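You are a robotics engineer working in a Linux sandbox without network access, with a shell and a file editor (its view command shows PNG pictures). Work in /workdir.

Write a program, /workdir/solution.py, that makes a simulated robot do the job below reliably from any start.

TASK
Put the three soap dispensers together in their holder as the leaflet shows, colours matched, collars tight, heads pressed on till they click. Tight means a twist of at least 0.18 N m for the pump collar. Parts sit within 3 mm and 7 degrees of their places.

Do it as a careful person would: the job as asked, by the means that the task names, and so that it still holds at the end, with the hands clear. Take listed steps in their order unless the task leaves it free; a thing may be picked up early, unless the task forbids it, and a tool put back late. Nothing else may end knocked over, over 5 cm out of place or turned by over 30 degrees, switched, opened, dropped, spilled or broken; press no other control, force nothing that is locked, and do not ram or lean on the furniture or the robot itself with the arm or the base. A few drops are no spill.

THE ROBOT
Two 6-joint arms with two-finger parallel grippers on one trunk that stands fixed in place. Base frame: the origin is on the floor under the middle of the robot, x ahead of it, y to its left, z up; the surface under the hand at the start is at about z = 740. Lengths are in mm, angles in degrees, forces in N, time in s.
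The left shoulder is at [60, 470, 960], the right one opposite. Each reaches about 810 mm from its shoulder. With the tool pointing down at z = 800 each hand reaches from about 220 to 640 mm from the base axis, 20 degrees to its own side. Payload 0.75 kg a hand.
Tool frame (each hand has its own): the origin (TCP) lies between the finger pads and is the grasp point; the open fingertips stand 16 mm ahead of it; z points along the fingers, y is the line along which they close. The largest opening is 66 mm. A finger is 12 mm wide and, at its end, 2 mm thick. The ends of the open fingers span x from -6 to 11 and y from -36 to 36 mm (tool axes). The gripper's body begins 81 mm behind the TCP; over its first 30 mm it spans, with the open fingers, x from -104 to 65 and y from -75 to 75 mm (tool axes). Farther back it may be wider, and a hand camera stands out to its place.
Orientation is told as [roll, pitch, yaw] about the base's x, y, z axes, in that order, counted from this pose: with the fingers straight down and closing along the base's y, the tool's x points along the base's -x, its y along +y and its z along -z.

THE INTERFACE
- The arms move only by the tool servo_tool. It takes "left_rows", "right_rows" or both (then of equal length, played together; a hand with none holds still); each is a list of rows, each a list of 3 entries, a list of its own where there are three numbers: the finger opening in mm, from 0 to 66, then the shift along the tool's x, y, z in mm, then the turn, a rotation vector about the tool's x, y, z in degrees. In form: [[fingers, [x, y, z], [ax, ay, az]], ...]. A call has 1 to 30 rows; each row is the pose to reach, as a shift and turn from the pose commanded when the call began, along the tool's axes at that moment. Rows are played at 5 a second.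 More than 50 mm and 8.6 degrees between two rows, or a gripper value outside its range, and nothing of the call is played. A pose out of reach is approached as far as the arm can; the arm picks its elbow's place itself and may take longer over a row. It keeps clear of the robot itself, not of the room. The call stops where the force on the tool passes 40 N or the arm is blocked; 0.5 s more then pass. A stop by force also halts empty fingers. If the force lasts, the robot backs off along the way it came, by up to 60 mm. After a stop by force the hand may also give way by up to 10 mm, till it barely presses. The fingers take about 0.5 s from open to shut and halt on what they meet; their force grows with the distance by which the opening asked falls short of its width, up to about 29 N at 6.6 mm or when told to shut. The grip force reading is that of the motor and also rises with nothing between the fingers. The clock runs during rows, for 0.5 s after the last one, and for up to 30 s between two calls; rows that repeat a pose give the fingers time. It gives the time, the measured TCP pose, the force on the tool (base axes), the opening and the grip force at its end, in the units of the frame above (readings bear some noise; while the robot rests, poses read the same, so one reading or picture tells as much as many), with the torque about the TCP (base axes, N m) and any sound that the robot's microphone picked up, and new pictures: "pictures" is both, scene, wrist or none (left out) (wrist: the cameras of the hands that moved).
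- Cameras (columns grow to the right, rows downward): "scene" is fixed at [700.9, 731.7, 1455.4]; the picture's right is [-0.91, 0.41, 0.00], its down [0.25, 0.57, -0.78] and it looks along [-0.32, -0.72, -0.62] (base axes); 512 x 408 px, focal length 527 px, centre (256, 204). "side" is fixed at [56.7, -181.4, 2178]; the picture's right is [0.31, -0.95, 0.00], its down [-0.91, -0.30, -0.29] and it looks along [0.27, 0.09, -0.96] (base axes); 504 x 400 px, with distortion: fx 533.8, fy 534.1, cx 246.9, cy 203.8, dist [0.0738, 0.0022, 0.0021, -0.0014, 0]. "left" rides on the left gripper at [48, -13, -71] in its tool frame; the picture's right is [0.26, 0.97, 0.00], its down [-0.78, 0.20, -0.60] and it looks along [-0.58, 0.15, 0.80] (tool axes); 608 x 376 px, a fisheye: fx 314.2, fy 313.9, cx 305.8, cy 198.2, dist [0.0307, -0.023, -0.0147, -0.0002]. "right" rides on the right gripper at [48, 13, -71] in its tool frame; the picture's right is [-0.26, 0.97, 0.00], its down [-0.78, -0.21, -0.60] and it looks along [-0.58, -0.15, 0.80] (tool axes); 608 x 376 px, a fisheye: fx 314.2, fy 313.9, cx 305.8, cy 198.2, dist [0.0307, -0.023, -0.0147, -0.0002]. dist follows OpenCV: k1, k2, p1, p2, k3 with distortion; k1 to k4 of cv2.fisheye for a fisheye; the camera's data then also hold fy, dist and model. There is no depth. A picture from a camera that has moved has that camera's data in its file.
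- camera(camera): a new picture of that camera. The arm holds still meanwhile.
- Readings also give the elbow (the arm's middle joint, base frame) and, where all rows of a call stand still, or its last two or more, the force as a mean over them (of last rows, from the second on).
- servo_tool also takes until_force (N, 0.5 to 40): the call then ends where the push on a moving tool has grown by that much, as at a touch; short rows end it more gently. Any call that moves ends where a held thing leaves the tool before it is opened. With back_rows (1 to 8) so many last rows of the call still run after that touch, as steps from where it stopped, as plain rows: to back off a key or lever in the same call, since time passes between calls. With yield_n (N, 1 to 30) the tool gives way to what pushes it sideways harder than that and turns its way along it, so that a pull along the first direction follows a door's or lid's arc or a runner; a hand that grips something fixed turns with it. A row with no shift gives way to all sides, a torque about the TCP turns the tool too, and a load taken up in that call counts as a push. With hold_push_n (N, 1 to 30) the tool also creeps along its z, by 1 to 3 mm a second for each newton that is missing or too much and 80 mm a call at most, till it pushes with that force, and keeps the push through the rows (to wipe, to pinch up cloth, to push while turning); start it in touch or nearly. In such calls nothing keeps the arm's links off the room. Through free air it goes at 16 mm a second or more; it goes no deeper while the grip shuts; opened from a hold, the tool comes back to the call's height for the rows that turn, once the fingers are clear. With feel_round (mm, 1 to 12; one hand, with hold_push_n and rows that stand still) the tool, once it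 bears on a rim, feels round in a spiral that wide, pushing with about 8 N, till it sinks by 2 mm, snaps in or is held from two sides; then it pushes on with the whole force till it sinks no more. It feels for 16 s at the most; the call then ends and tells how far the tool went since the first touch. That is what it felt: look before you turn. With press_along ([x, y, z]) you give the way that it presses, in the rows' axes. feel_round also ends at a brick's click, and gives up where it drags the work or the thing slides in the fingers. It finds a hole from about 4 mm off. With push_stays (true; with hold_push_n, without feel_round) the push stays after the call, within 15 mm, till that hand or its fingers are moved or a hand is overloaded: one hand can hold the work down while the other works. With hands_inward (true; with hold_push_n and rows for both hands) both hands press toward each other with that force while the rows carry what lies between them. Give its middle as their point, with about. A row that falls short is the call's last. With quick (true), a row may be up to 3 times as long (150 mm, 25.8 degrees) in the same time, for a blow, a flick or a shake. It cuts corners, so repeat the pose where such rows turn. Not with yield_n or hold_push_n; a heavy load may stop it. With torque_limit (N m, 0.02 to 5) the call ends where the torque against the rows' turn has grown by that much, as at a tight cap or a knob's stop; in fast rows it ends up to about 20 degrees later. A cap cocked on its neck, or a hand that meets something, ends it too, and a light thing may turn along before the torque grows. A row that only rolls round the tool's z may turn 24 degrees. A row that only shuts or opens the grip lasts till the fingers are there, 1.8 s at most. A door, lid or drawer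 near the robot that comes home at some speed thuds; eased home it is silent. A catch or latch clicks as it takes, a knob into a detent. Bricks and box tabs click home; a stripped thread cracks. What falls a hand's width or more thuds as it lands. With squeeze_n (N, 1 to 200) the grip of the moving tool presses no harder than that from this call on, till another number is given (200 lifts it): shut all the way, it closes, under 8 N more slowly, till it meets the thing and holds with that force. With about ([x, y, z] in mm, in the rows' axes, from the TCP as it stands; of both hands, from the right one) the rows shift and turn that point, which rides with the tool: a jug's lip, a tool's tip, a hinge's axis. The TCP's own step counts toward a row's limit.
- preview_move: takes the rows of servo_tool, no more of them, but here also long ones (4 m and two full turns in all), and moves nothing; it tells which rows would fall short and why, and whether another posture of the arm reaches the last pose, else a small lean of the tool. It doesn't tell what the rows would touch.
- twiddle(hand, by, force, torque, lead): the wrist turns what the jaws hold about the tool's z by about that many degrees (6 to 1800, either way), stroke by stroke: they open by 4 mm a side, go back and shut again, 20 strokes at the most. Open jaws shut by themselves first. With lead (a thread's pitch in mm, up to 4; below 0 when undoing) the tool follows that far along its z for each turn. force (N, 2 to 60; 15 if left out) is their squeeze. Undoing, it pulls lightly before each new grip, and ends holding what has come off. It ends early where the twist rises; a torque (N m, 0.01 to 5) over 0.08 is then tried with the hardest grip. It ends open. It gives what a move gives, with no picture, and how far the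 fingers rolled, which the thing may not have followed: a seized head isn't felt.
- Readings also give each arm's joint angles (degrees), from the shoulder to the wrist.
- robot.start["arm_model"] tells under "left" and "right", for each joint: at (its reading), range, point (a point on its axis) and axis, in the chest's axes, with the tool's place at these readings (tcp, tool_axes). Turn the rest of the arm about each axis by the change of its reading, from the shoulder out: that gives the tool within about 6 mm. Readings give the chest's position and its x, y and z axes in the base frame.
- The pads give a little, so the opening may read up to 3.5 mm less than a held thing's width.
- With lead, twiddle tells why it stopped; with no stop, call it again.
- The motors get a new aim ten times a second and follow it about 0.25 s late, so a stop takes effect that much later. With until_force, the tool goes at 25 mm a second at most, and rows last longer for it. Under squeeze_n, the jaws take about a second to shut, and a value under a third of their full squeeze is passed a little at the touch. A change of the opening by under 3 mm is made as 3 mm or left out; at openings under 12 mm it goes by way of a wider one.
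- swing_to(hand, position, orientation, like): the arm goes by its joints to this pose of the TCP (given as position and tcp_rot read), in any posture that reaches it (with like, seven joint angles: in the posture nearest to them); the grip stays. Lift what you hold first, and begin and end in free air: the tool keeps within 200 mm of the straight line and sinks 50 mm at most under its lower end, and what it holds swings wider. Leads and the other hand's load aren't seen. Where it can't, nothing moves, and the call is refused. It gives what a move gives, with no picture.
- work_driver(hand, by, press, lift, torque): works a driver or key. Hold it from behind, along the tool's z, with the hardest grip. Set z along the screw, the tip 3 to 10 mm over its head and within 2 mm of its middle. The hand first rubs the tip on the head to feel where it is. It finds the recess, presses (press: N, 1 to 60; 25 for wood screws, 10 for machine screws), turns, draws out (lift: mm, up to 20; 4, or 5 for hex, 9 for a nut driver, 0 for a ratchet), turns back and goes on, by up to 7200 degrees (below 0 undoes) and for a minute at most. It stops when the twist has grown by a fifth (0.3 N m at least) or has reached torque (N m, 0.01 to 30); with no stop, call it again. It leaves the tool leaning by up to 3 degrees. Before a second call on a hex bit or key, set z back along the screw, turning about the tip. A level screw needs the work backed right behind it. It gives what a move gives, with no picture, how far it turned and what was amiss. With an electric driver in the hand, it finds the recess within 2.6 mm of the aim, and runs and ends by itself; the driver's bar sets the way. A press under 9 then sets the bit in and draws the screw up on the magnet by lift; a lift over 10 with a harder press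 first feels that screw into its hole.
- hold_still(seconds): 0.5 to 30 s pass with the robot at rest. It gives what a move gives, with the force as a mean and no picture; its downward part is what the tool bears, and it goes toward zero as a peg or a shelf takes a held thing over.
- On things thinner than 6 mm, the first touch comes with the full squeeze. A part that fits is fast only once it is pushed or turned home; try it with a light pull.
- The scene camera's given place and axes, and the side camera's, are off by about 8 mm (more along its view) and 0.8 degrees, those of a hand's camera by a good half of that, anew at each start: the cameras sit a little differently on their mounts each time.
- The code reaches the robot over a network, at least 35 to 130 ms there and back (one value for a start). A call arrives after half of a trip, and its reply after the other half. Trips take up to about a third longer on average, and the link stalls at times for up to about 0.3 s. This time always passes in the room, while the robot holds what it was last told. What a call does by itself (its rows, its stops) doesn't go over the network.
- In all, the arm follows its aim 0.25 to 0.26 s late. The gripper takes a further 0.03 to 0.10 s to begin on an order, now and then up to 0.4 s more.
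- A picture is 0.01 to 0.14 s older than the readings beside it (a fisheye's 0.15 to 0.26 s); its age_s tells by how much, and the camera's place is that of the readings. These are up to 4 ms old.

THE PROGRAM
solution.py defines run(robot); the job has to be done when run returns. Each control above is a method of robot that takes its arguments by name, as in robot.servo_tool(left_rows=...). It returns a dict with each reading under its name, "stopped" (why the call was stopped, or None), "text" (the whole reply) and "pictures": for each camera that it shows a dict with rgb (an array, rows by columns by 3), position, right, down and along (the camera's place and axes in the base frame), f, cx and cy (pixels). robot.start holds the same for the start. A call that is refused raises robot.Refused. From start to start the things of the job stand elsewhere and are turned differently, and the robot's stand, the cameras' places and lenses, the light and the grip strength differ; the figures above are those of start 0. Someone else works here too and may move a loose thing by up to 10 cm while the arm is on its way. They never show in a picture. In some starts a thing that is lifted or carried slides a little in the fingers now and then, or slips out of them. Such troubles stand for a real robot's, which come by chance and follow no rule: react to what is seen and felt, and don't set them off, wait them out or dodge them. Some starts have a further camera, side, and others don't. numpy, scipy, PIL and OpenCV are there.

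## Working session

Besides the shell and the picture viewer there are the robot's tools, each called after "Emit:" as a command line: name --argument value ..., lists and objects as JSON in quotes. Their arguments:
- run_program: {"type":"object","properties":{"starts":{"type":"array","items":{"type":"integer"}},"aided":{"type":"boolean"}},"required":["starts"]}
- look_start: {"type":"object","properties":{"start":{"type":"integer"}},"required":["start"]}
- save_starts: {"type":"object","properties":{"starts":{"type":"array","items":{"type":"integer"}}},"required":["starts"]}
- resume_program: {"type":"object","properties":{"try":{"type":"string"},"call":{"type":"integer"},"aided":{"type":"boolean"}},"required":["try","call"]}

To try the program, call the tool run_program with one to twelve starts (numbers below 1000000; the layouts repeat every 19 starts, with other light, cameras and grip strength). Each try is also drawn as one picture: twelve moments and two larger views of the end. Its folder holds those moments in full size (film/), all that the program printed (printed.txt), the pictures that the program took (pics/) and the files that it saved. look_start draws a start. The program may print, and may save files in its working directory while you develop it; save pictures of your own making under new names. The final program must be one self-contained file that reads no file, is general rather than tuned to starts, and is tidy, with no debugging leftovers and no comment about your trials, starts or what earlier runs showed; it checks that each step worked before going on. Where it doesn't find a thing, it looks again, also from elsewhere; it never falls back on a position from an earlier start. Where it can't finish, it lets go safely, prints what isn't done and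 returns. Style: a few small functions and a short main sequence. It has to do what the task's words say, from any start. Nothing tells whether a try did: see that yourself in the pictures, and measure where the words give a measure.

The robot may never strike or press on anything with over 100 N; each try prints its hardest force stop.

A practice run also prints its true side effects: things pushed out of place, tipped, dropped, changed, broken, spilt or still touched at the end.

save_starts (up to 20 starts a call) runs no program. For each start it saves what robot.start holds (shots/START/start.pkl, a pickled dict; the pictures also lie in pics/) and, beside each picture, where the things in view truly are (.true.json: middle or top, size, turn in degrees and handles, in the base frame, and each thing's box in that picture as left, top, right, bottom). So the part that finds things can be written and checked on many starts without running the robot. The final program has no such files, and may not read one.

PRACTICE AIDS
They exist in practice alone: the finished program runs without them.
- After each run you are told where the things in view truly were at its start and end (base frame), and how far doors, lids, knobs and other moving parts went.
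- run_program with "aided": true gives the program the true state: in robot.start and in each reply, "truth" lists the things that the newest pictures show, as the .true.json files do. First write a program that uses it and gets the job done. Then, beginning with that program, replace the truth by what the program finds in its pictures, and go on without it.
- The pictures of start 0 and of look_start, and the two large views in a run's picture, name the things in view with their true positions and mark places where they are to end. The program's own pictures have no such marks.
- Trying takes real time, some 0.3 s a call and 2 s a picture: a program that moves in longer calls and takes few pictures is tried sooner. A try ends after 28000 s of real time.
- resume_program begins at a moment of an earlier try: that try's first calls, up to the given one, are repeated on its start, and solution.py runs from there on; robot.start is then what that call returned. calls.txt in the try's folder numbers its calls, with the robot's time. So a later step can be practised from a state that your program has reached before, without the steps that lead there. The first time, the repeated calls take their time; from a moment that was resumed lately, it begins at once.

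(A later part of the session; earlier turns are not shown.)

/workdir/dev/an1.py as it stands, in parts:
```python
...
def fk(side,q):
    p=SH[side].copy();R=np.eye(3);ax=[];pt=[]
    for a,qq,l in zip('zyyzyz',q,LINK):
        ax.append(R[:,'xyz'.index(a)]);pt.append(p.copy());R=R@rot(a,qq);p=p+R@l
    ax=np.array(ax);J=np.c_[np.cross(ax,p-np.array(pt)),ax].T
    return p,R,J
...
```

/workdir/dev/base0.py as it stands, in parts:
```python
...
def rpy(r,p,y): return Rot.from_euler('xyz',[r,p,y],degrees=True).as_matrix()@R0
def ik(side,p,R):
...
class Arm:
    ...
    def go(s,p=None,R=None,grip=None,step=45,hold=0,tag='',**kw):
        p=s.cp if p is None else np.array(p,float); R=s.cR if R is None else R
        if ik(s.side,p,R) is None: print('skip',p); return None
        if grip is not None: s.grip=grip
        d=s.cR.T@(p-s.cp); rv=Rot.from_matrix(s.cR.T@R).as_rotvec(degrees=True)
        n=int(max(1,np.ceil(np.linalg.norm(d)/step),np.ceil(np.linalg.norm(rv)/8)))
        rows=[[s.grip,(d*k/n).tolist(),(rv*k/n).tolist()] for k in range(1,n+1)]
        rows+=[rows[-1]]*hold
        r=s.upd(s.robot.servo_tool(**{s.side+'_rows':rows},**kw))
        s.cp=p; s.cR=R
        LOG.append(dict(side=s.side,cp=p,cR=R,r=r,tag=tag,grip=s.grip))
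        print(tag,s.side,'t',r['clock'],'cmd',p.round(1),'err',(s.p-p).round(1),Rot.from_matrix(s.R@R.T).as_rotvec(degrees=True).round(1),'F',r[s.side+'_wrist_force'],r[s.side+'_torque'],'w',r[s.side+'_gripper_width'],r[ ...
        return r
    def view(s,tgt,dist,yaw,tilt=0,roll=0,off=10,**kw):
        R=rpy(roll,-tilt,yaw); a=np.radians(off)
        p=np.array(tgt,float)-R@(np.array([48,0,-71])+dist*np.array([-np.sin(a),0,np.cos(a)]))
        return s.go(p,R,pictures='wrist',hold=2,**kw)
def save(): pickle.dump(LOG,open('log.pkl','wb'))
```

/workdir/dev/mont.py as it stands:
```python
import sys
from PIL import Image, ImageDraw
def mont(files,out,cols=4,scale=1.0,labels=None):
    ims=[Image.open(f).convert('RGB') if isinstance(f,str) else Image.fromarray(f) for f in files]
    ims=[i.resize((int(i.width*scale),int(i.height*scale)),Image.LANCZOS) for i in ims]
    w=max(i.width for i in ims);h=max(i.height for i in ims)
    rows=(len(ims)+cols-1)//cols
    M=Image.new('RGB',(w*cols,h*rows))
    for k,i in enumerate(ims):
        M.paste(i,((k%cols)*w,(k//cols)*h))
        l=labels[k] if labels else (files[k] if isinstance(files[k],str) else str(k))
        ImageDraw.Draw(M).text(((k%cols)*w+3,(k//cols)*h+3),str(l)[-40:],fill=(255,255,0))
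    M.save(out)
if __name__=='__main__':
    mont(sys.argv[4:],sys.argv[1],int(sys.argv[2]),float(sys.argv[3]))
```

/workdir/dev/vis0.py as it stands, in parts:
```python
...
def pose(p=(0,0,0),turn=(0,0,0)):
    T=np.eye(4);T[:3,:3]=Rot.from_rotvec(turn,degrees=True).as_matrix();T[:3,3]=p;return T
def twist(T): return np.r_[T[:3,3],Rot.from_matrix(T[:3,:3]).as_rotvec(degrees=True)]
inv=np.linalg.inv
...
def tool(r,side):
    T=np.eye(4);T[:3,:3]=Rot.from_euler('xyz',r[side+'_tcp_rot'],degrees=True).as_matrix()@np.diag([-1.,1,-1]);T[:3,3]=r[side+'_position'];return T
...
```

View /workdir/v/a.png

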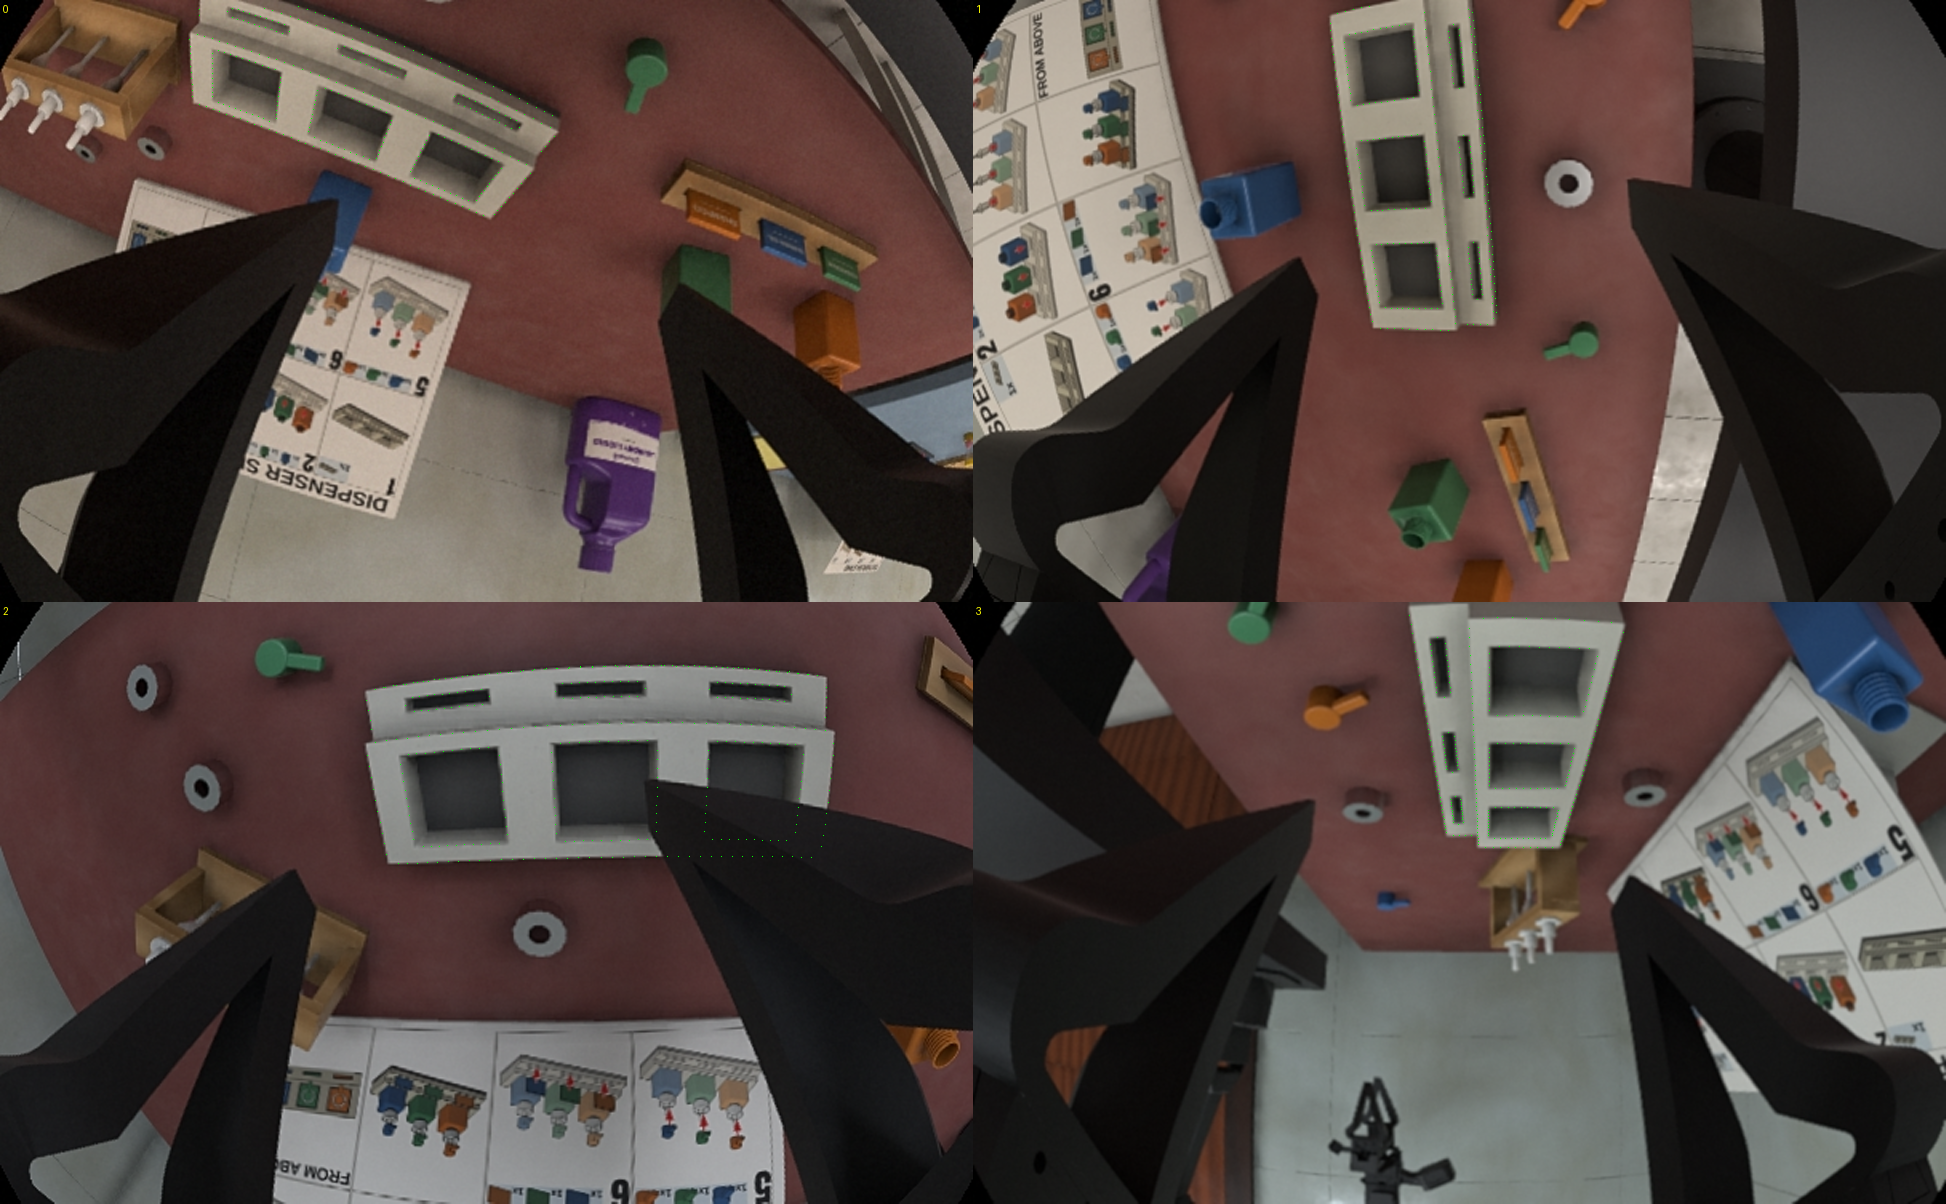

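```bash
cd /workdir && cat > dev/an3.py <<'E'
import sys; sys.path.insert(0,'dev')
from vis0 import *
from an1 import fk,ik
from scipy.optimize import least_squares
C=pickle.load(open('dev/cal.pkl','rb'))
def FK(side,q):
    p,R,J=fk(side,q);T=np.eye(4);T[:3,:3]=R;T[:3,3]=p;return T
for s in (0,2,9):
  for side in ('left','right'):
    V=[c for c in C if c['s']==s and c['side']==side]
    prev=None
    for c in V:
        c['tool']=tool(c['l']['r'],side);c['q']=ik(side,c['tool'][:3,3],c['tool'][:3,:3]);c['dq']=np.sign(c['q']-prev) if prev is not None else np.zeros(6);prev=c['q']
        c['T']=pose([0,0,10.4])@c['T']
    V=[c for c in V if c['e']<.25]
    print(s,side,len(V),'mount',twist(inv(V[0]['tool'])@V[0]['T0']))
    if s==0:
      for c in V[::2]:
        Tt=c['T']@inv(c['T0'])@c['tool']
        print('  q',c['q'].round(0),'tcp err',(Tt-c['tool'])[:3,3].round(1),'rot base',twist(Tt@inv(c['tool']))[3:].round(1),'tool',twist(inv(c['tool'])@Tt)[3:].round(1))
    def grav(c):
        q=np.radians(c['q']);J=fk(side,c['q'])[2];z=c['tool'][:3,2]
        return (J[:3]+np.cross(J[3:].T,-110*z).T)[2]/np.array([1,450,300,90,90,1])
    for name,n,f in [('none',0,lambda x,c:np.zeros(6)),('off',6,lambda x,c:x),('off+grav',12,lambda x,c:x[:6]+x[6:]*grav(c)),('off+gain',12,lambda x,c:x[:6]+x[6:]*(c['q']-V[0]['q'])/57),('off+back',12,lambda x,c:x[:6]+x[6:]*c['dq']),('off+grav+back',18,lambda x,c:x[:6]+x[6:12]*grav(c)+x[12:]*c['dq'])]:
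        def res(x,raw=False):
            out=[]
            for c in V:
                P=pose([x[0],x[1],x[2]],[0,0,x[3]])@FK(side,c['q']+f(x[10:],c))@inv(FK(side,c['q']))@c['T0']@pose(x[4:7],x[7:10])
                out.append(twist(inv(c['H'])@P@inv(c['T'])@c['H']))
            out=np.array(out)
            return out if raw else np.r_[(out*[1,1,1,4,4,4]).ravel(),x[:4]*[2,2,2,3],x[4:10]*[.3,.3,.3,2,2,2],x[10:]*.3]
        r=least_squares(res,np.zeros(10+n),loss='soft_l1')
        print('  ',name,'rms',np.sqrt((res(r.x,1)**2).mean(0)),'base',r.x[:4].round(1),'he',r.x[4:10].round(1),r.x[10:].round(1))
E
time python3 dev/an3.py
```

```text
0 left 21 mount [ 48.07 -12.59 -70.84 -31.28 -24.    72.4 ]
  q [ -76.   42.   53.   20.   79. -116.] tcp err [ 2.7 -2.5 -4.6] rot base [-1.5  2.8  2.6] tool [-1.4  2.5 -3. ]
  q [-67.  21.  82.   9.  66. -91.] tcp err [ 0.8 -3.8 -3.7] rot base [-1.5  2.7  2.8] tool [-0.   2.4 -3.4]
  q [-80.  35.  64.  33.  84. -89.] tcp err [ 1.9 -1.5 -7.4] rot base [-1.4  2.2  2.7] tool [-0.4  2.5 -2.7]
  q [-81.  23.  81.  23.  55. -73.] tcp err [ 0.6 -5.6 -3.6] rot base [-1.2  2.7  2.9] tool [ 0.3  1.5 -3.8]
  q [-50.  33.  54.  -1.  84. -18.] tcp err [-2.9 -4.6 -3.5] rot base [-1.5  2.   2.6] tool [ 1.9  0.7 -2.9]
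  q [-34.  20.  92. -33.  46.  48.] tcp err [-1.9 -4.2  0.6] rot base [-1.9  1.1  3.6] tool [-0.3 -1.8 -3.8]
  q [-59.  41.  53.   7.  70.  17.] tcp err [-4.4 -2.1 -5.1] rot base [-2.2  1.8  2.7] tool [ 1.6 -1.1 -3.4]
  q [-53.   8. 104.  -5.  44.  43.] tcp err [-2.9 -3.2 -3.2] rot base [-2.2  1.7  3.5] tool [ 0.2 -1.4 -4.2]
  q [-58.  36.  64.   4.  69.  55.] tcp err [-4.9  0.6 -5.1] rot base [-2.4  1.6  2.9] tool [ 0.4 -2.2 -3.4]
  q [-25.  21.  83. -36.  74. 112.] tcp err [-3.3 -1.8 -0.7] rot base [-2.3  1.1  3.3] tool [-2.4 -1.9 -2.9]
  q [-32.  34.  59. -17.  83. 118.] tcp err [-3.8  0.8 -3.9] rot base [-2.7  1.1  2.8] tool [-2.4 -1.8 -2.8]
   none rms [2.35 3.71 6.87 1.72 1.42 0.43] base [-6.  -0.3 -0.1 -1. ] he [-3.7 -3.9  1.6 -0.5  2.7 -3.1] []
   off rms [0.49 0.57 0.56 0.2  0.13 0.06] base [-0.1  0.  -0.   0.4] he [-4.3 -4.7  4.9 -0.1  0.4  0.3] [ 0.5 -0.2  0.  -2.4 -0.4 -1.7]
   off+grav rms [0.47 0.58 0.54 0.2  0.14 0.06] base [-0.1  0.  -0.1  0.3] he [-4.4 -4.6  4.7 -0.   0.4  0.3] [ 0.5 -0.4 -0.2 -2.4 -0.4 -1.7  0.  -0.1 -0.3  0.   0.2  0. ]
   off+gain rms [0.44 0.59 0.53 0.19 0.14 0.06] base [-0.1  0.  -0.1  0.3] he [-4.4 -4.1  3.9 -0.   0.4  0.3] [ 0.5 -0.3  0.2 -2.3 -0.5 -1.7 -0.1 -0.2 -0.1  0.1  0.2  0. ]
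   off+back rms [0.43 0.56 0.54 0.19 0.13 0.05] base [-0.1  0.  -0.   0.3] he [-4.3 -5.   5.  -0.1  0.4  0.3] [ 0.5 -0.3  0.1 -2.4 -0.4 -1.7  0.  -0.  -0.  -0.   0.   0. ]
   off+grav+back rms [0.41 0.57 0.52 0.19 0.14 0.05] base [-0.1 -0.  -0.1  0.3] he [-4.3 -4.9  4.8 -0.   0.4  0.3] [ 0.5 -0.5 -0.  -2.4 -0.4 -1.7 -0.  -0.1 -0.2  0.   0.2  0.   0.  -0.  -0.  -0.   0.   0. ]
0 right 21 mount [ 48.44  13.35 -71.28 -25.67 -33.32 100.86]
  q [ 58.  40.  60. -15.  82. 100.] tcp err [ 2.8 -7.3  1.2] rot base [-1.5  1.9  2.1] tool [ 1.8  0.5 -2.7]
  q [48. 29. 63.  5. 88. 70.] tcp err [ 2.6 -6.8  0. ] rot base [-0.7  1.4  2.7] tool [ 1.3  1.1 -2.5]
  q [ 63.   0. 119. -26.  40.  80.] tcp err [ 6.2 -8.5 -2. ] rot base [-2.1  0.3  1.5] tool [ 1.3  0.7 -2.1]
  q [ 82.  14.  97. -29.  67.  72.] tcp err [ 7.9 -9.8  0.7] rot base [-2.2  0.5  1.6] tool [ 0.9  0.9 -2.4]
  q [45. 32. 69.  6. 80.  3.] tcp err [ 4.2 -4.7  0.5] rot base [-0.4  1.6  2.5] tool [-0.7  1.7 -2.4]
  q [ 26.   6. 117.  36.  48. -59.] tcp err [ 3.2 -0.3  0.6] rot base [0.3 0.6 2.6] tool [-1.8  0.5 -2. ]
  q [ 44.  23.  65.   5.  99. -32.] tcp err [ 3.3 -3.9  0.6] rot base [-0.2  1.6  2.6] tool [-1.4  0.9 -2.6]
  q [ 65.  23.  65. -19.  96. -34.] tcp err [ 5.9 -6.5  1. ] rot base [-1.3  2.   2.1] tool [-1.6  0.5 -2.7]
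  q [ 40.  31.  74.   2.  65. -75.] tcp err [ 2.8 -1.8 -0.7] rot base [-0.7  1.5  2.5] tool [-1.8 -0.4 -2.3]
  q [  23.   10.  102.   20.   62. -115.] tcp err [1.8 0.5 0.3] rot base [0.1 1.1 2.8] tool [-1.5 -1.3 -2.2]
  q [  27.   23.   65.   11.   93. -122.] tcp err [ 0.9 -0.2  1.1] rot base [-0.1  1.3  2.8] tool [-1.2 -1.4 -2.6]
   none rms [3.2  1.82 1.86 1.5  0.77 0.39] base [-3.4 -0.6  8.2 -0.9] he [-5.1 -0.5 10.7  0.5  2.1 -2.6] []
   off rms [0.37 0.33 0.38 0.22 0.15 0.07] base [ 0.1 -0.5  0.1  0.7] he [-2.2  1.1  0.7 -0.1  0.2  0.1] [-0.9 -0.1  0.3  0.5  1.5 -2.7]
   off+grav rms [0.31 0.3  0.39 0.21 0.13 0.06] base [ 0.1 -0.3  0.1  0.9] he [-2.1  0.8  0.8 -0.1  0.1  0.1] [-1.  -0.6  0.5  0.5  1.4 -2.6 -0.  -0.2 -0.1 -0.2  0.2  0. ]
   off+gain rms [0.26 0.3  0.37 0.21 0.13 0.05] base [ 0.1 -0.2  0.1  1. ] he [-2.1  0.3  1.6 -0.1  0.1  0.1] [-1.  -0.5  0.7  0.6  1.5 -2.5  0.2  0.3  0.  -0.2  0.   0. ]
   off+back rms [0.37 0.31 0.36 0.21 0.14 0.07] base [ 0.1 -0.4  0.1  0.7] he [-2.2  1.1  0.8 -0.1  0.2  0.1] [-0.9 -0.2  0.3  0.5  1.5 -2.7 -0.   0.   0.  -0.   0.  -0. ]
   off+grav+back rms [0.32 0.3  0.37 0.2  0.12 0.06] base [ 0.1 -0.3  0.1  0.9] he [-2.1  0.7  0.9 -0.1  0.1  0.1] [-1.  -0.6  0.4  0.5  1.5 -2.6 -0.  -0.2 -0.1 -0.2  0.3 -0.   0.   0.   0.  -0.   0.  -0. ]
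2 left 21 mount [ 47.82 -12.51 -70.76 -31.17 -23.93  72.52]
   none rms [0.66 0.69 0.67 0.19 0.1  0.14] base [-0.5 -0.1  0.1 -0. ] he [-4.8  3.7  0.3 -0.3  2.  -3.4] []
   off rms [0.47 0.73 0.52 0.2  0.11 0.1 ] base [-0.  -0.  -0.1  0.1] he [-1.4  2.7  1.  -0.2 -0.3 -0.3] [-0.2 -0.  -0.2  0.1  0.2 -4.1]
   off+grav rms [0.43 0.75 0.53 0.2  0.1  0.1 ] base [-0. -0. -0.  0.] he [-1.4  2.3  1.3 -0.3 -0.3 -0.3] [-0.1 -0.2 -0.2  0.1  0.2 -4.1 -0.  -0.1 -0.1 -0.2 -0.4  0. ]
   off+gain rms [0.5  0.63 0.55 0.19 0.11 0.1 ] base [-0. -0. -0.  0.] he [-1.4  3.1  0.2 -0.3 -0.3 -0.3] [-0.1 -0.  -0.1  0.   0.  -4.1 -0.2 -0.2 -0.2 -0.1 -0.2  0. ]
   off+back rms [0.43 0.73 0.52 0.2  0.11 0.1 ] base [-0.  -0.  -0.1  0.1] he [-1.4  2.2  1.2 -0.2 -0.3 -0.3] [-0.1 -0.1 -0.3  0.1  0.3 -4.   0.   0.  -0.  -0.  -0.  -0. ]
   off+grav+back rms [0.39 0.74 0.52 0.2  0.1  0.1 ] base [-0.  -0.1 -0.   0. ] he [-1.4  2.1  1.4 -0.3 -0.3 -0.3] [-0.1 -0.2 -0.2  0.1  0.2 -4.1  0.  -0.1  0.  -0.2 -0.4  0.  -0.   0.   0.  -0.  -0.  -0. ]
2 right 22 mount [ 48.71  13.51 -71.25 -25.66 -33.38 100.82]
   none rms [1.86 1.63 2.25 0.96 0.52 0.33] base [-3.6  0.4  0.1  0. ] he [-0.4 -0.6  8.3  0.3  0.9  0.3] []
   off rms [1.07 0.42 0.63 0.28 0.22 0.06] base [ 0.  -0.4  0.   0. ] he [ 1.5 -0.6  8.2  0.4  0.6  0.3] [-0.3  0.  -0.1  1.   0.4 -0.7]
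   off+grav rms [1.04 0.41 0.6  0.27 0.22 0.06] base [ 0.1 -0.2  0.   0.1] he [ 1.6 -0.8  8.2  0.4  0.6  0.2] [-0.4 -0.4 -0.5  1.   0.3 -0.6 -0.  -0.3 -0.5 -0.1  0.   0. ]
   off+gain rms [1.11 0.4  0.63 0.27 0.22 0.06] base [ 0.1 -0.2 -0.   0.1] he [ 1.6 -0.6  7.9  0.4  0.5  0.2] [-0.4 -0.1  0.1  1.   0.3 -0.6 -0.   0.1 -0.1 -0.1 -0.   0. ]
   off+back rms [0.8  0.44 0.62 0.27 0.18 0.06] base [ 0.1 -0.3  0.   0.1] he [ 1.6 -0.8  8.1  0.4  0.5  0.2] [-0.4 -0.1  0.1  1.   0.3 -0.6  0.  -0.  -0.1 -0.  -0.1  0. ]
   off+grav+back rms [0.75 0.46 0.59 0.27 0.19 0.06] base [ 0.1 -0.2 -0.   0.2] he [ 1.6 -0.9  8.1  0.4  0.5  0.2] [-0.4 -0.4 -0.4  1.   0.3 -0.6 -0.  -0.2 -0.6  0.   0.   0.   0.  -0.  -0.1 -0.  -0.1  0. ]
9 left 22 mount [ 48.19 -12.39 -70.63 -31.28 -23.94  72.42]
   none rms [2.39 2.15 3.17 2.47 0.66 0.42] base [-6.8  1.6  2.9  0. ] he [-1.6 -3.  -1.7 -0.7  2.4 -3.8] []
   off rms [0.7  0.73 1.04 1.58 0.35 0.09] base [ 0.1  0.5 -0.2 -0.1] he [-0.8 -2.6 -3.1 -0.3 -0.1 -0.1] [ 0.6 -0.4 -0.1 -1.5  1.2 -3.6]
   off+grav rms [0.58 0.75 1.09 1.51 0.31 0.09] base [ 0.1  0.3 -0.  -0.4] he [-1.1 -3.8 -2.2 -0.4 -0.  -0.1] [ 0.8 -1.2 -0.8 -1.5  1.1 -3.7  0.  -0.3 -1.2 -0.7 -0.5  0. ]
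   off+gain rms [0.7  0.66 1.07 1.53 0.32 0.09] base [ 0.1  0.2 -0.1 -0.6] he [-1.1 -3.6 -2.5 -0.4 -0.  -0.1] [ 0.8 -1.1  0.9 -1.5  0.9 -3.9  0.1 -0.3 -0.6 -0.4 -0.7  0.1]
   off+back rms [0.6  0.71 1.1  1.55 0.32 0.09] base [ 0.1  0.4 -0.1 -0.2] he [-0.7 -3.  -2.8 -0.3 -0.  -0.1] [ 0.7 -0.5 -0.1 -1.5  1.3 -3.6 -0.   0.   0.  -0.1  0.  -0. ]
   off+grav+back rms [0.5  0.73 1.12 1.51 0.3  0.09] base [ 0.1  0.3 -0.  -0.4] he [-1.  -3.8 -2.2 -0.4 -0.  -0.1] [ 0.8 -1.1 -1.  -1.5  1.1 -3.7 -0.  -0.2 -1.2 -0.6 -0.5 -0.  -0.   0.   0.  -0.1  0.  -0.1]
9 right 22 mount [ 48.64  13.18 -71.05 -25.66 -33.25 100.81]
   none rms [4.33 4.97 8.35 2.08 2.07 0.59] base [-12.2   0.   -0.1   1.7] he [-9.5  1.4  3.1 -0.4  0.3  1.1] []
   off rms [0.6  0.59 0.89 0.22 0.17 0.1 ] base [-0.  -0.7 -0.  -0.7] he [-2.6  3.3  5.  -0.1  0.1  0.1] [-0.4 -0.1 -0.2  3.1 -0.8 -2.8]
   off+grav rms [0.58 0.58 0.82 0.22 0.15 0.09] base [-0.  -0.3  0.  -0.4] he [-2.3  2.5  5.2 -0.2  0.1  0.1] [-0.5 -0.9 -0.5  3.1 -0.8 -2.7 -0.  -0.4 -0.7 -0.4  0.2  0. ]
   off+gain rms [0.53 0.54 0.82 0.22 0.15 0.09] base [-0.  -0.2  0.  -0.3] he [-2.3  2.2  5.6 -0.2  0.1  0.1] [-0.5 -0.7  0.4  3.2 -0.8 -2.5  0.2  0.1 -0.3 -0.4 -0.1  0. ]
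   off+back rms [0.49 0.59 0.8  0.22 0.15 0.1 ] base [-0.  -0.6 -0.1 -0.5] he [-2.3  2.9  5.  -0.1  0.1  0.1] [-0.5 -0.3  0.   3.1 -0.9 -2.7 -0.  -0.  -0.1 -0.1 -0.  -0. ]
   off+grav+back rms [0.45 0.6  0.76 0.22 0.14 0.09] base [-0.  -0.3  0.  -0.3] he [-2.2  2.2  5.2 -0.2  0.1  0.1] [-0.6 -1.1 -0.3  3.1 -0.9 -2.7  0.  -0.5 -0.6 -0.3  0.   0.   0.  -0.  -0.1 -0.1 -0.  -0. ]
real	1m1.444s
user	1m1.493s
sys	0m0.024s
```

```bash
cd /workdir && sed -i 's/^        print(tag,s.side/        say(tag,s.side/; s/print(.skip.,p)/say("skip",p)/' dev/base0.py && cat >> dev/base0.py <<'E'
def say(*a):
    with open('out.txt','a') as f: print(*a,file=f)
E
cat dev/base0.py - > solution.py <<'E'
def run(robot):
    L=Arm(robot,'left'); A=Arm(robot,'right')
    L.go([300,450,1000],rpy(0,0,0))
    # start 2, right arm has small errors
    for yaw,tilt,d,off in ((0,0,170,25),(60,10,170,25),(-50,0,170,25),(-30,45,170,22)):
        A.view([509,-320,835],d,yaw,tilt,off=off,tag='insert')
    A.go([350,-300,950],rpy(0,0,0))
    A.view([509,-320,800],230,-30,55,off=22,tag='insert')
    A.go([330,-300,920],rpy(0,0,0))
    for yaw,tilt,d,off in ((0,0,140,22),(70,10,140,22),(-60,30,140,25),(30,40,140,25)):
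        A.view([327,-239,755],d,yaw,tilt,off=off,tag='head')
    for yaw,tilt,d,off in ((0,0,140,22),(70,10,140,22),(-40,35,140,25)):
        A.view([307,-366,755],d,yaw,tilt,off=off,tag='collar')
    A.view([410,-180,755],180,50,45,off=22,tag='holder')
    A.go([424,-110,880],rpy(0,0,-2),grip=45,pictures='wrist',hold=2,tag='holder')
    A.go([424,-110,810],step=15,pictures='wrist',hold=2,tag='holder')
    A.go([424,-110,775],step=8,pictures='wrist',hold=4,tag='holder')
    A.go(grip=0,hold=4,pictures='wrist',tag='grip')
    for k in range(5): A.go(A.cp+[0,0,10],hold=3,tag='lift')
    A.go(hold=6,pictures='both',tag='lift')
    for k in range(2): A.go(A.cp-[0,0,10],hold=3,tag='lower')
    A.go([400,-50,815],rpy(0,0,-40),step=15,pictures='both',tag='moved')
    A.go([400,-50,772],step=8,hold=3,tag='down')
    A.go(grip=45,hold=3)
    A.go([400,-50,900],pictures='both',hold=2,tag='holder')
    A.go([300,-450,1000],rpy(0,0,0))
    A=L
    for yaw,tilt,d,off in ((0,0,190,22),(-70,10,190,22),(50,20,190,22),(-20,45,200,22)):
        A.view([458,412,810],d,yaw,tilt,off=off,tag='bottle')
    A.go([330,300,920],rpy(0,0,0))
    for yaw,tilt,d,off in ((-18,20,190,22),(-18,45,170,22),(-70,30,190,22),(30,30,190,22)):
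        A.view([377,240,770],d,yaw,tilt,off=off,tag='plate')
    A.go([330,300,950],rpy(0,0,0))
    A.view([377,240,770],260,-170,15,off=22,tag='plate')
    save()
E
```

```text
(no output)
```

Emit:
run_program --starts '[2]' --aided true

```text
start 2: the program ran to its end; ended at 98 s after 43 calls; force stops 0; side effects: none; picture: runs/004_start2/film.png
truly, at the start (base frame, mm): cream holder middle [410.0, -69.0, 757.0], turned -92.0 degrees; orange bottle middle [583.0, 168.0, 785.0], turned -177.0 degrees; pump insert middle [533.0, -282.0, 803.0], turned 57.0 degrees; orange name plate middle [357.0, 178.0, 761.0], turned -108.0 degrees; green bottle middle [458.0, 412.0, 785.0], turned -123.0 degrees; pump insert middle [509.0, -320.0, 803.0], turned 57.0 degrees; green name plate middle [398.0, 303.0, 761.0], turned -108.0 degrees; blue bottle middle [487.0, 275.0, 785.0], turned 163.0 degrees; pump insert middle [484.0, -358.0, 803.0], turned 57.0 degrees; blue name plate middle [377.0, 240.0, 761.0], turned -108.0 degrees; pump collar middle [307.0, -366.0, 748.0], turned 36.0 degrees; orange pump head middle [270.0, -169.0, 749.0], turned -139.0 degrees; pump collar middle [519.0, -114.0, 748.0], turned -68.0 degrees; green pump head middle [327.0, -239.0, 749.0], turned 159.0 degrees; pump collar middle [392.0, -332.0, 748.0], turned 155.0 degrees; blue pump head middle [304.0, -38.0, 749.0], turned 22.0 degrees
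truly, at the end (base frame, mm): cream holder middle [413.0, -70.0, 757.0], turned -92.0 degrees; orange bottle middle [583.0, 168.0, 785.0], turned -177.0 degrees; pump insert middle [533.0, -282.0, 803.0], turned 57.0 degrees; orange name plate middle [357.0, 178.0, 761.0], turned -108.0 degrees; green bottle middle [458.0, 412.0, 785.0], turned -123.0 degrees; pump insert middle [509.0, -320.0, 803.0], turned 57.0 degrees; green name plate middle [398.0, 303.0, 761.0], turned -108.0 degrees; blue bottle middle [487.0, 275.0, 785.0], turned 163.0 degrees; pump insert middle [484.0, -358.0, 803.0], turned 57.0 degrees; blue name plate middle [377.0, 240.0, 761.0], turned -108.0 degrees; pump collar middle [307.0, -366.0, 748.0], turned 36.0 degrees; orange pump head middle [270.0, -169.0, 749.0], turned -139.0 degrees; pump collar middle [519.0, -114.0, 748.0], turned -68.0 degrees; green pump head middle [410.0, -258.0, 749.0], turned 143.0 degrees; pump collar middle [392.0, -332.0, 748.0], turned 155.0 degrees; blue pump head middle [304.0, -38.0, 749.0], turned 22.0 degrees
```

```bash
cd /workdir && cut -c1-170 runs/004_start2/out.txt | sed -n '17,34p'; python3 - <<'E'
import sys; sys.path.insert(0,'dev')
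import pickle
from mont import mont
L=pickle.load(open('runs/004_start2/log.pkl','rb'))
sel=[(i,l) for i,l in enumerate(L) if l['r']['pictures']]
print([(i,l['tag']) for i,l in sel])
sel=[(i,l) for i,l in sel if i in (1,4,6,10,11,14,15,17,25,34,37,39,40,44,12)]
mont([l['r']['pictures'][l['side']]['rgb'][:250,100:520][::-1,::-1].copy() for i,l in sel],'v/a.png',3,1.5,[f"{i} {l['side']}" for i,l in sel])
E
```

```text
holder right t 44.1 cmd [ 424. -110.  880.] err [ 22.7 -45.4  -4.7] [ -0.8   2.  -18.5] F [-5.8, -5.8, 0.2] [0.04, -0.14, 0.09] w 45.0 0.1 None
holder right t 46.1 cmd [ 424. -110.  810.] err [ 23.6 -44.6  -1.1] [ -0.4   1.6 -18.8] F [0.6, -0.6, 2.4] [-0.08, 0.03, 0.07] w 45.0 0.1 None
holder right t 48.5 cmd [ 424. -110.  775.] err [ 24.3 -43.7  14.4] [  0.1   1.4 -18.9] F [-6.9, -5.9, 24.5] [0.23, 0.1, 0.11] w 42.9 0.1 None
grip right t 50.3 cmd [ 424. -110.  775.] err [ 23.4 -33.   14.5] [  1.4   0.8 -18.4] F [-0.4, 1.4, 17.8] [-0.13, 0.07, -0.04] w 0.0 22.8 None
lift right t 51.7 cmd [ 424. -110.  785.] err [ 23.2 -33.    4.6] [  1.3   0.8 -18.4] F [1.6, 4.7, 9.3] [0.08, -0.14, -0.02] w 0.0 22.8 None
lift right t 53.0 cmd [ 424. -110.  795.] err [ 20.8 -43.6  -7.2] [ -0.4   2.1 -19. ] F [2.9, 2.1, 0.1] [0.07, -0.04, -0.07] w 0.0 22.4 None
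lift right t 54.4 cmd [ 424. -110.  805.] err [ 17.2 -46.4 -15.9] [ -1.3   3.  -18.9] F [3.4, 3.4, -3.3] [0.08, -0.04, -0.05] w 0.0 22.4 None
lift right t 55.8 cmd [ 424. -110.  815.] err [ 15.8 -47.9 -18. ] [ -1.7   3.3 -18.9] F [0.0, 0.4, -3.5] [0.11, -0.06, -0.04] w 0.0 23.4 None
lift right t 57.1 cmd [ 424. -110.  825.] err [ 16.2 -47.3 -18.2] [ -1.6   3.3 -18.9] F [0.5, 0.6, -2.9] [0.12, -0.03, -0.04] w 0.0 23.3 None
lift right t 59.1 cmd [ 424. -110.  825.] err [ 16.2 -47.3 -18.2] [ -1.6   3.3 -18.9] F [0.0, 1.4, -3.8] [0.12, -0.03, -0.07] w 0.0 22.7 None
lower right t 60.5 cmd [ 424. -110.  815.] err [ 19.4 -44.7  -8.2] [ -0.7   2.5 -18.9] F [-0.5, 0.5, -0.2] [-0.03, 0.13, -0.08] w 0.0 22.7 None
lower right t 61.9 cmd [ 424. -110.  805.] err [ 22.  -42.7  -1.6] [ -0.1   1.9 -18.9] F [-0.1, -0.4, 2.7] [-0.02, 0.1, -0.05] w 0.0 22.6 None
moved right t 63.7 cmd [400. -50. 815.] err [ 43.7 -42.6  -6.2] [ -0.9   2.1 -18.9] F [-1.4, -1.7, 0.0] [-0.07, 0.06, 0.04] w 0.0 22.5 None
down right t 66.0 cmd [400. -50. 772.] err [ 45.8 -40.7   8.8] [ -0.2   1.7 -19.1] F [-1.4, -1.5, 16.8] [-0.25, 0.16, 0.01] w 0.0 22.6 None
 right t 68.7 cmd [400. -50. 772.] err [ 32.5 -30.2  13. ] [ -0.2   2.6 -18.1] F [-5.1, 0.8, 7.5] [0.04, -0.18, -0.12] w 42.0 0.0 None
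holder right t 70.2 cmd [400. -50. 900.] err [ 43.7 -42.9 -21.8] [ -2.    3.  -18.9] F [1.1, 1.7, -3.5] [0.11, -0.05, 0.02] w 45.4 0.0 None
 right t 72.8 cmd [ 300. -450. 1000.] err [-74.2  16.6   3.7] [ -0.1   1.7 -19.2] F [1.6, 0.3, 1.9] [0.08, -0.05, -0.1] w 45.4 0.0 None
bottle left t 74.6 cmd [434.8 412.  915.2] err [-3.6  0.9 -1. ] [-0.5  0.3 -0.1] F [-5.9, 1.1, -0.2] [0.02, 0.09, -0.09] w 65.9 0.1 None
[(1, 'insert'), (2, 'insert'), (3, 'insert'), (4, 'insert'), (6, 'insert'), (8, 'head'), (9, 'head'), (10, 'head'), (11, 'collar'), (12, 'collar'), (13, 'collar'), (14, 'holder'), (15, 'holder'), (16, 'holder'), (17, 'holder'), (18, 'grip'), (24, 'lift'), (27, 'moved'), (30, 'holder'), (32, 'bottle'), (33, 'bottle'), (34, 'bottle'), (35, 'bottle'), (37, 'plate'), (38, 'plate'), (39, 'plate'), (40, 'plate'), (42, 'plate')]
```

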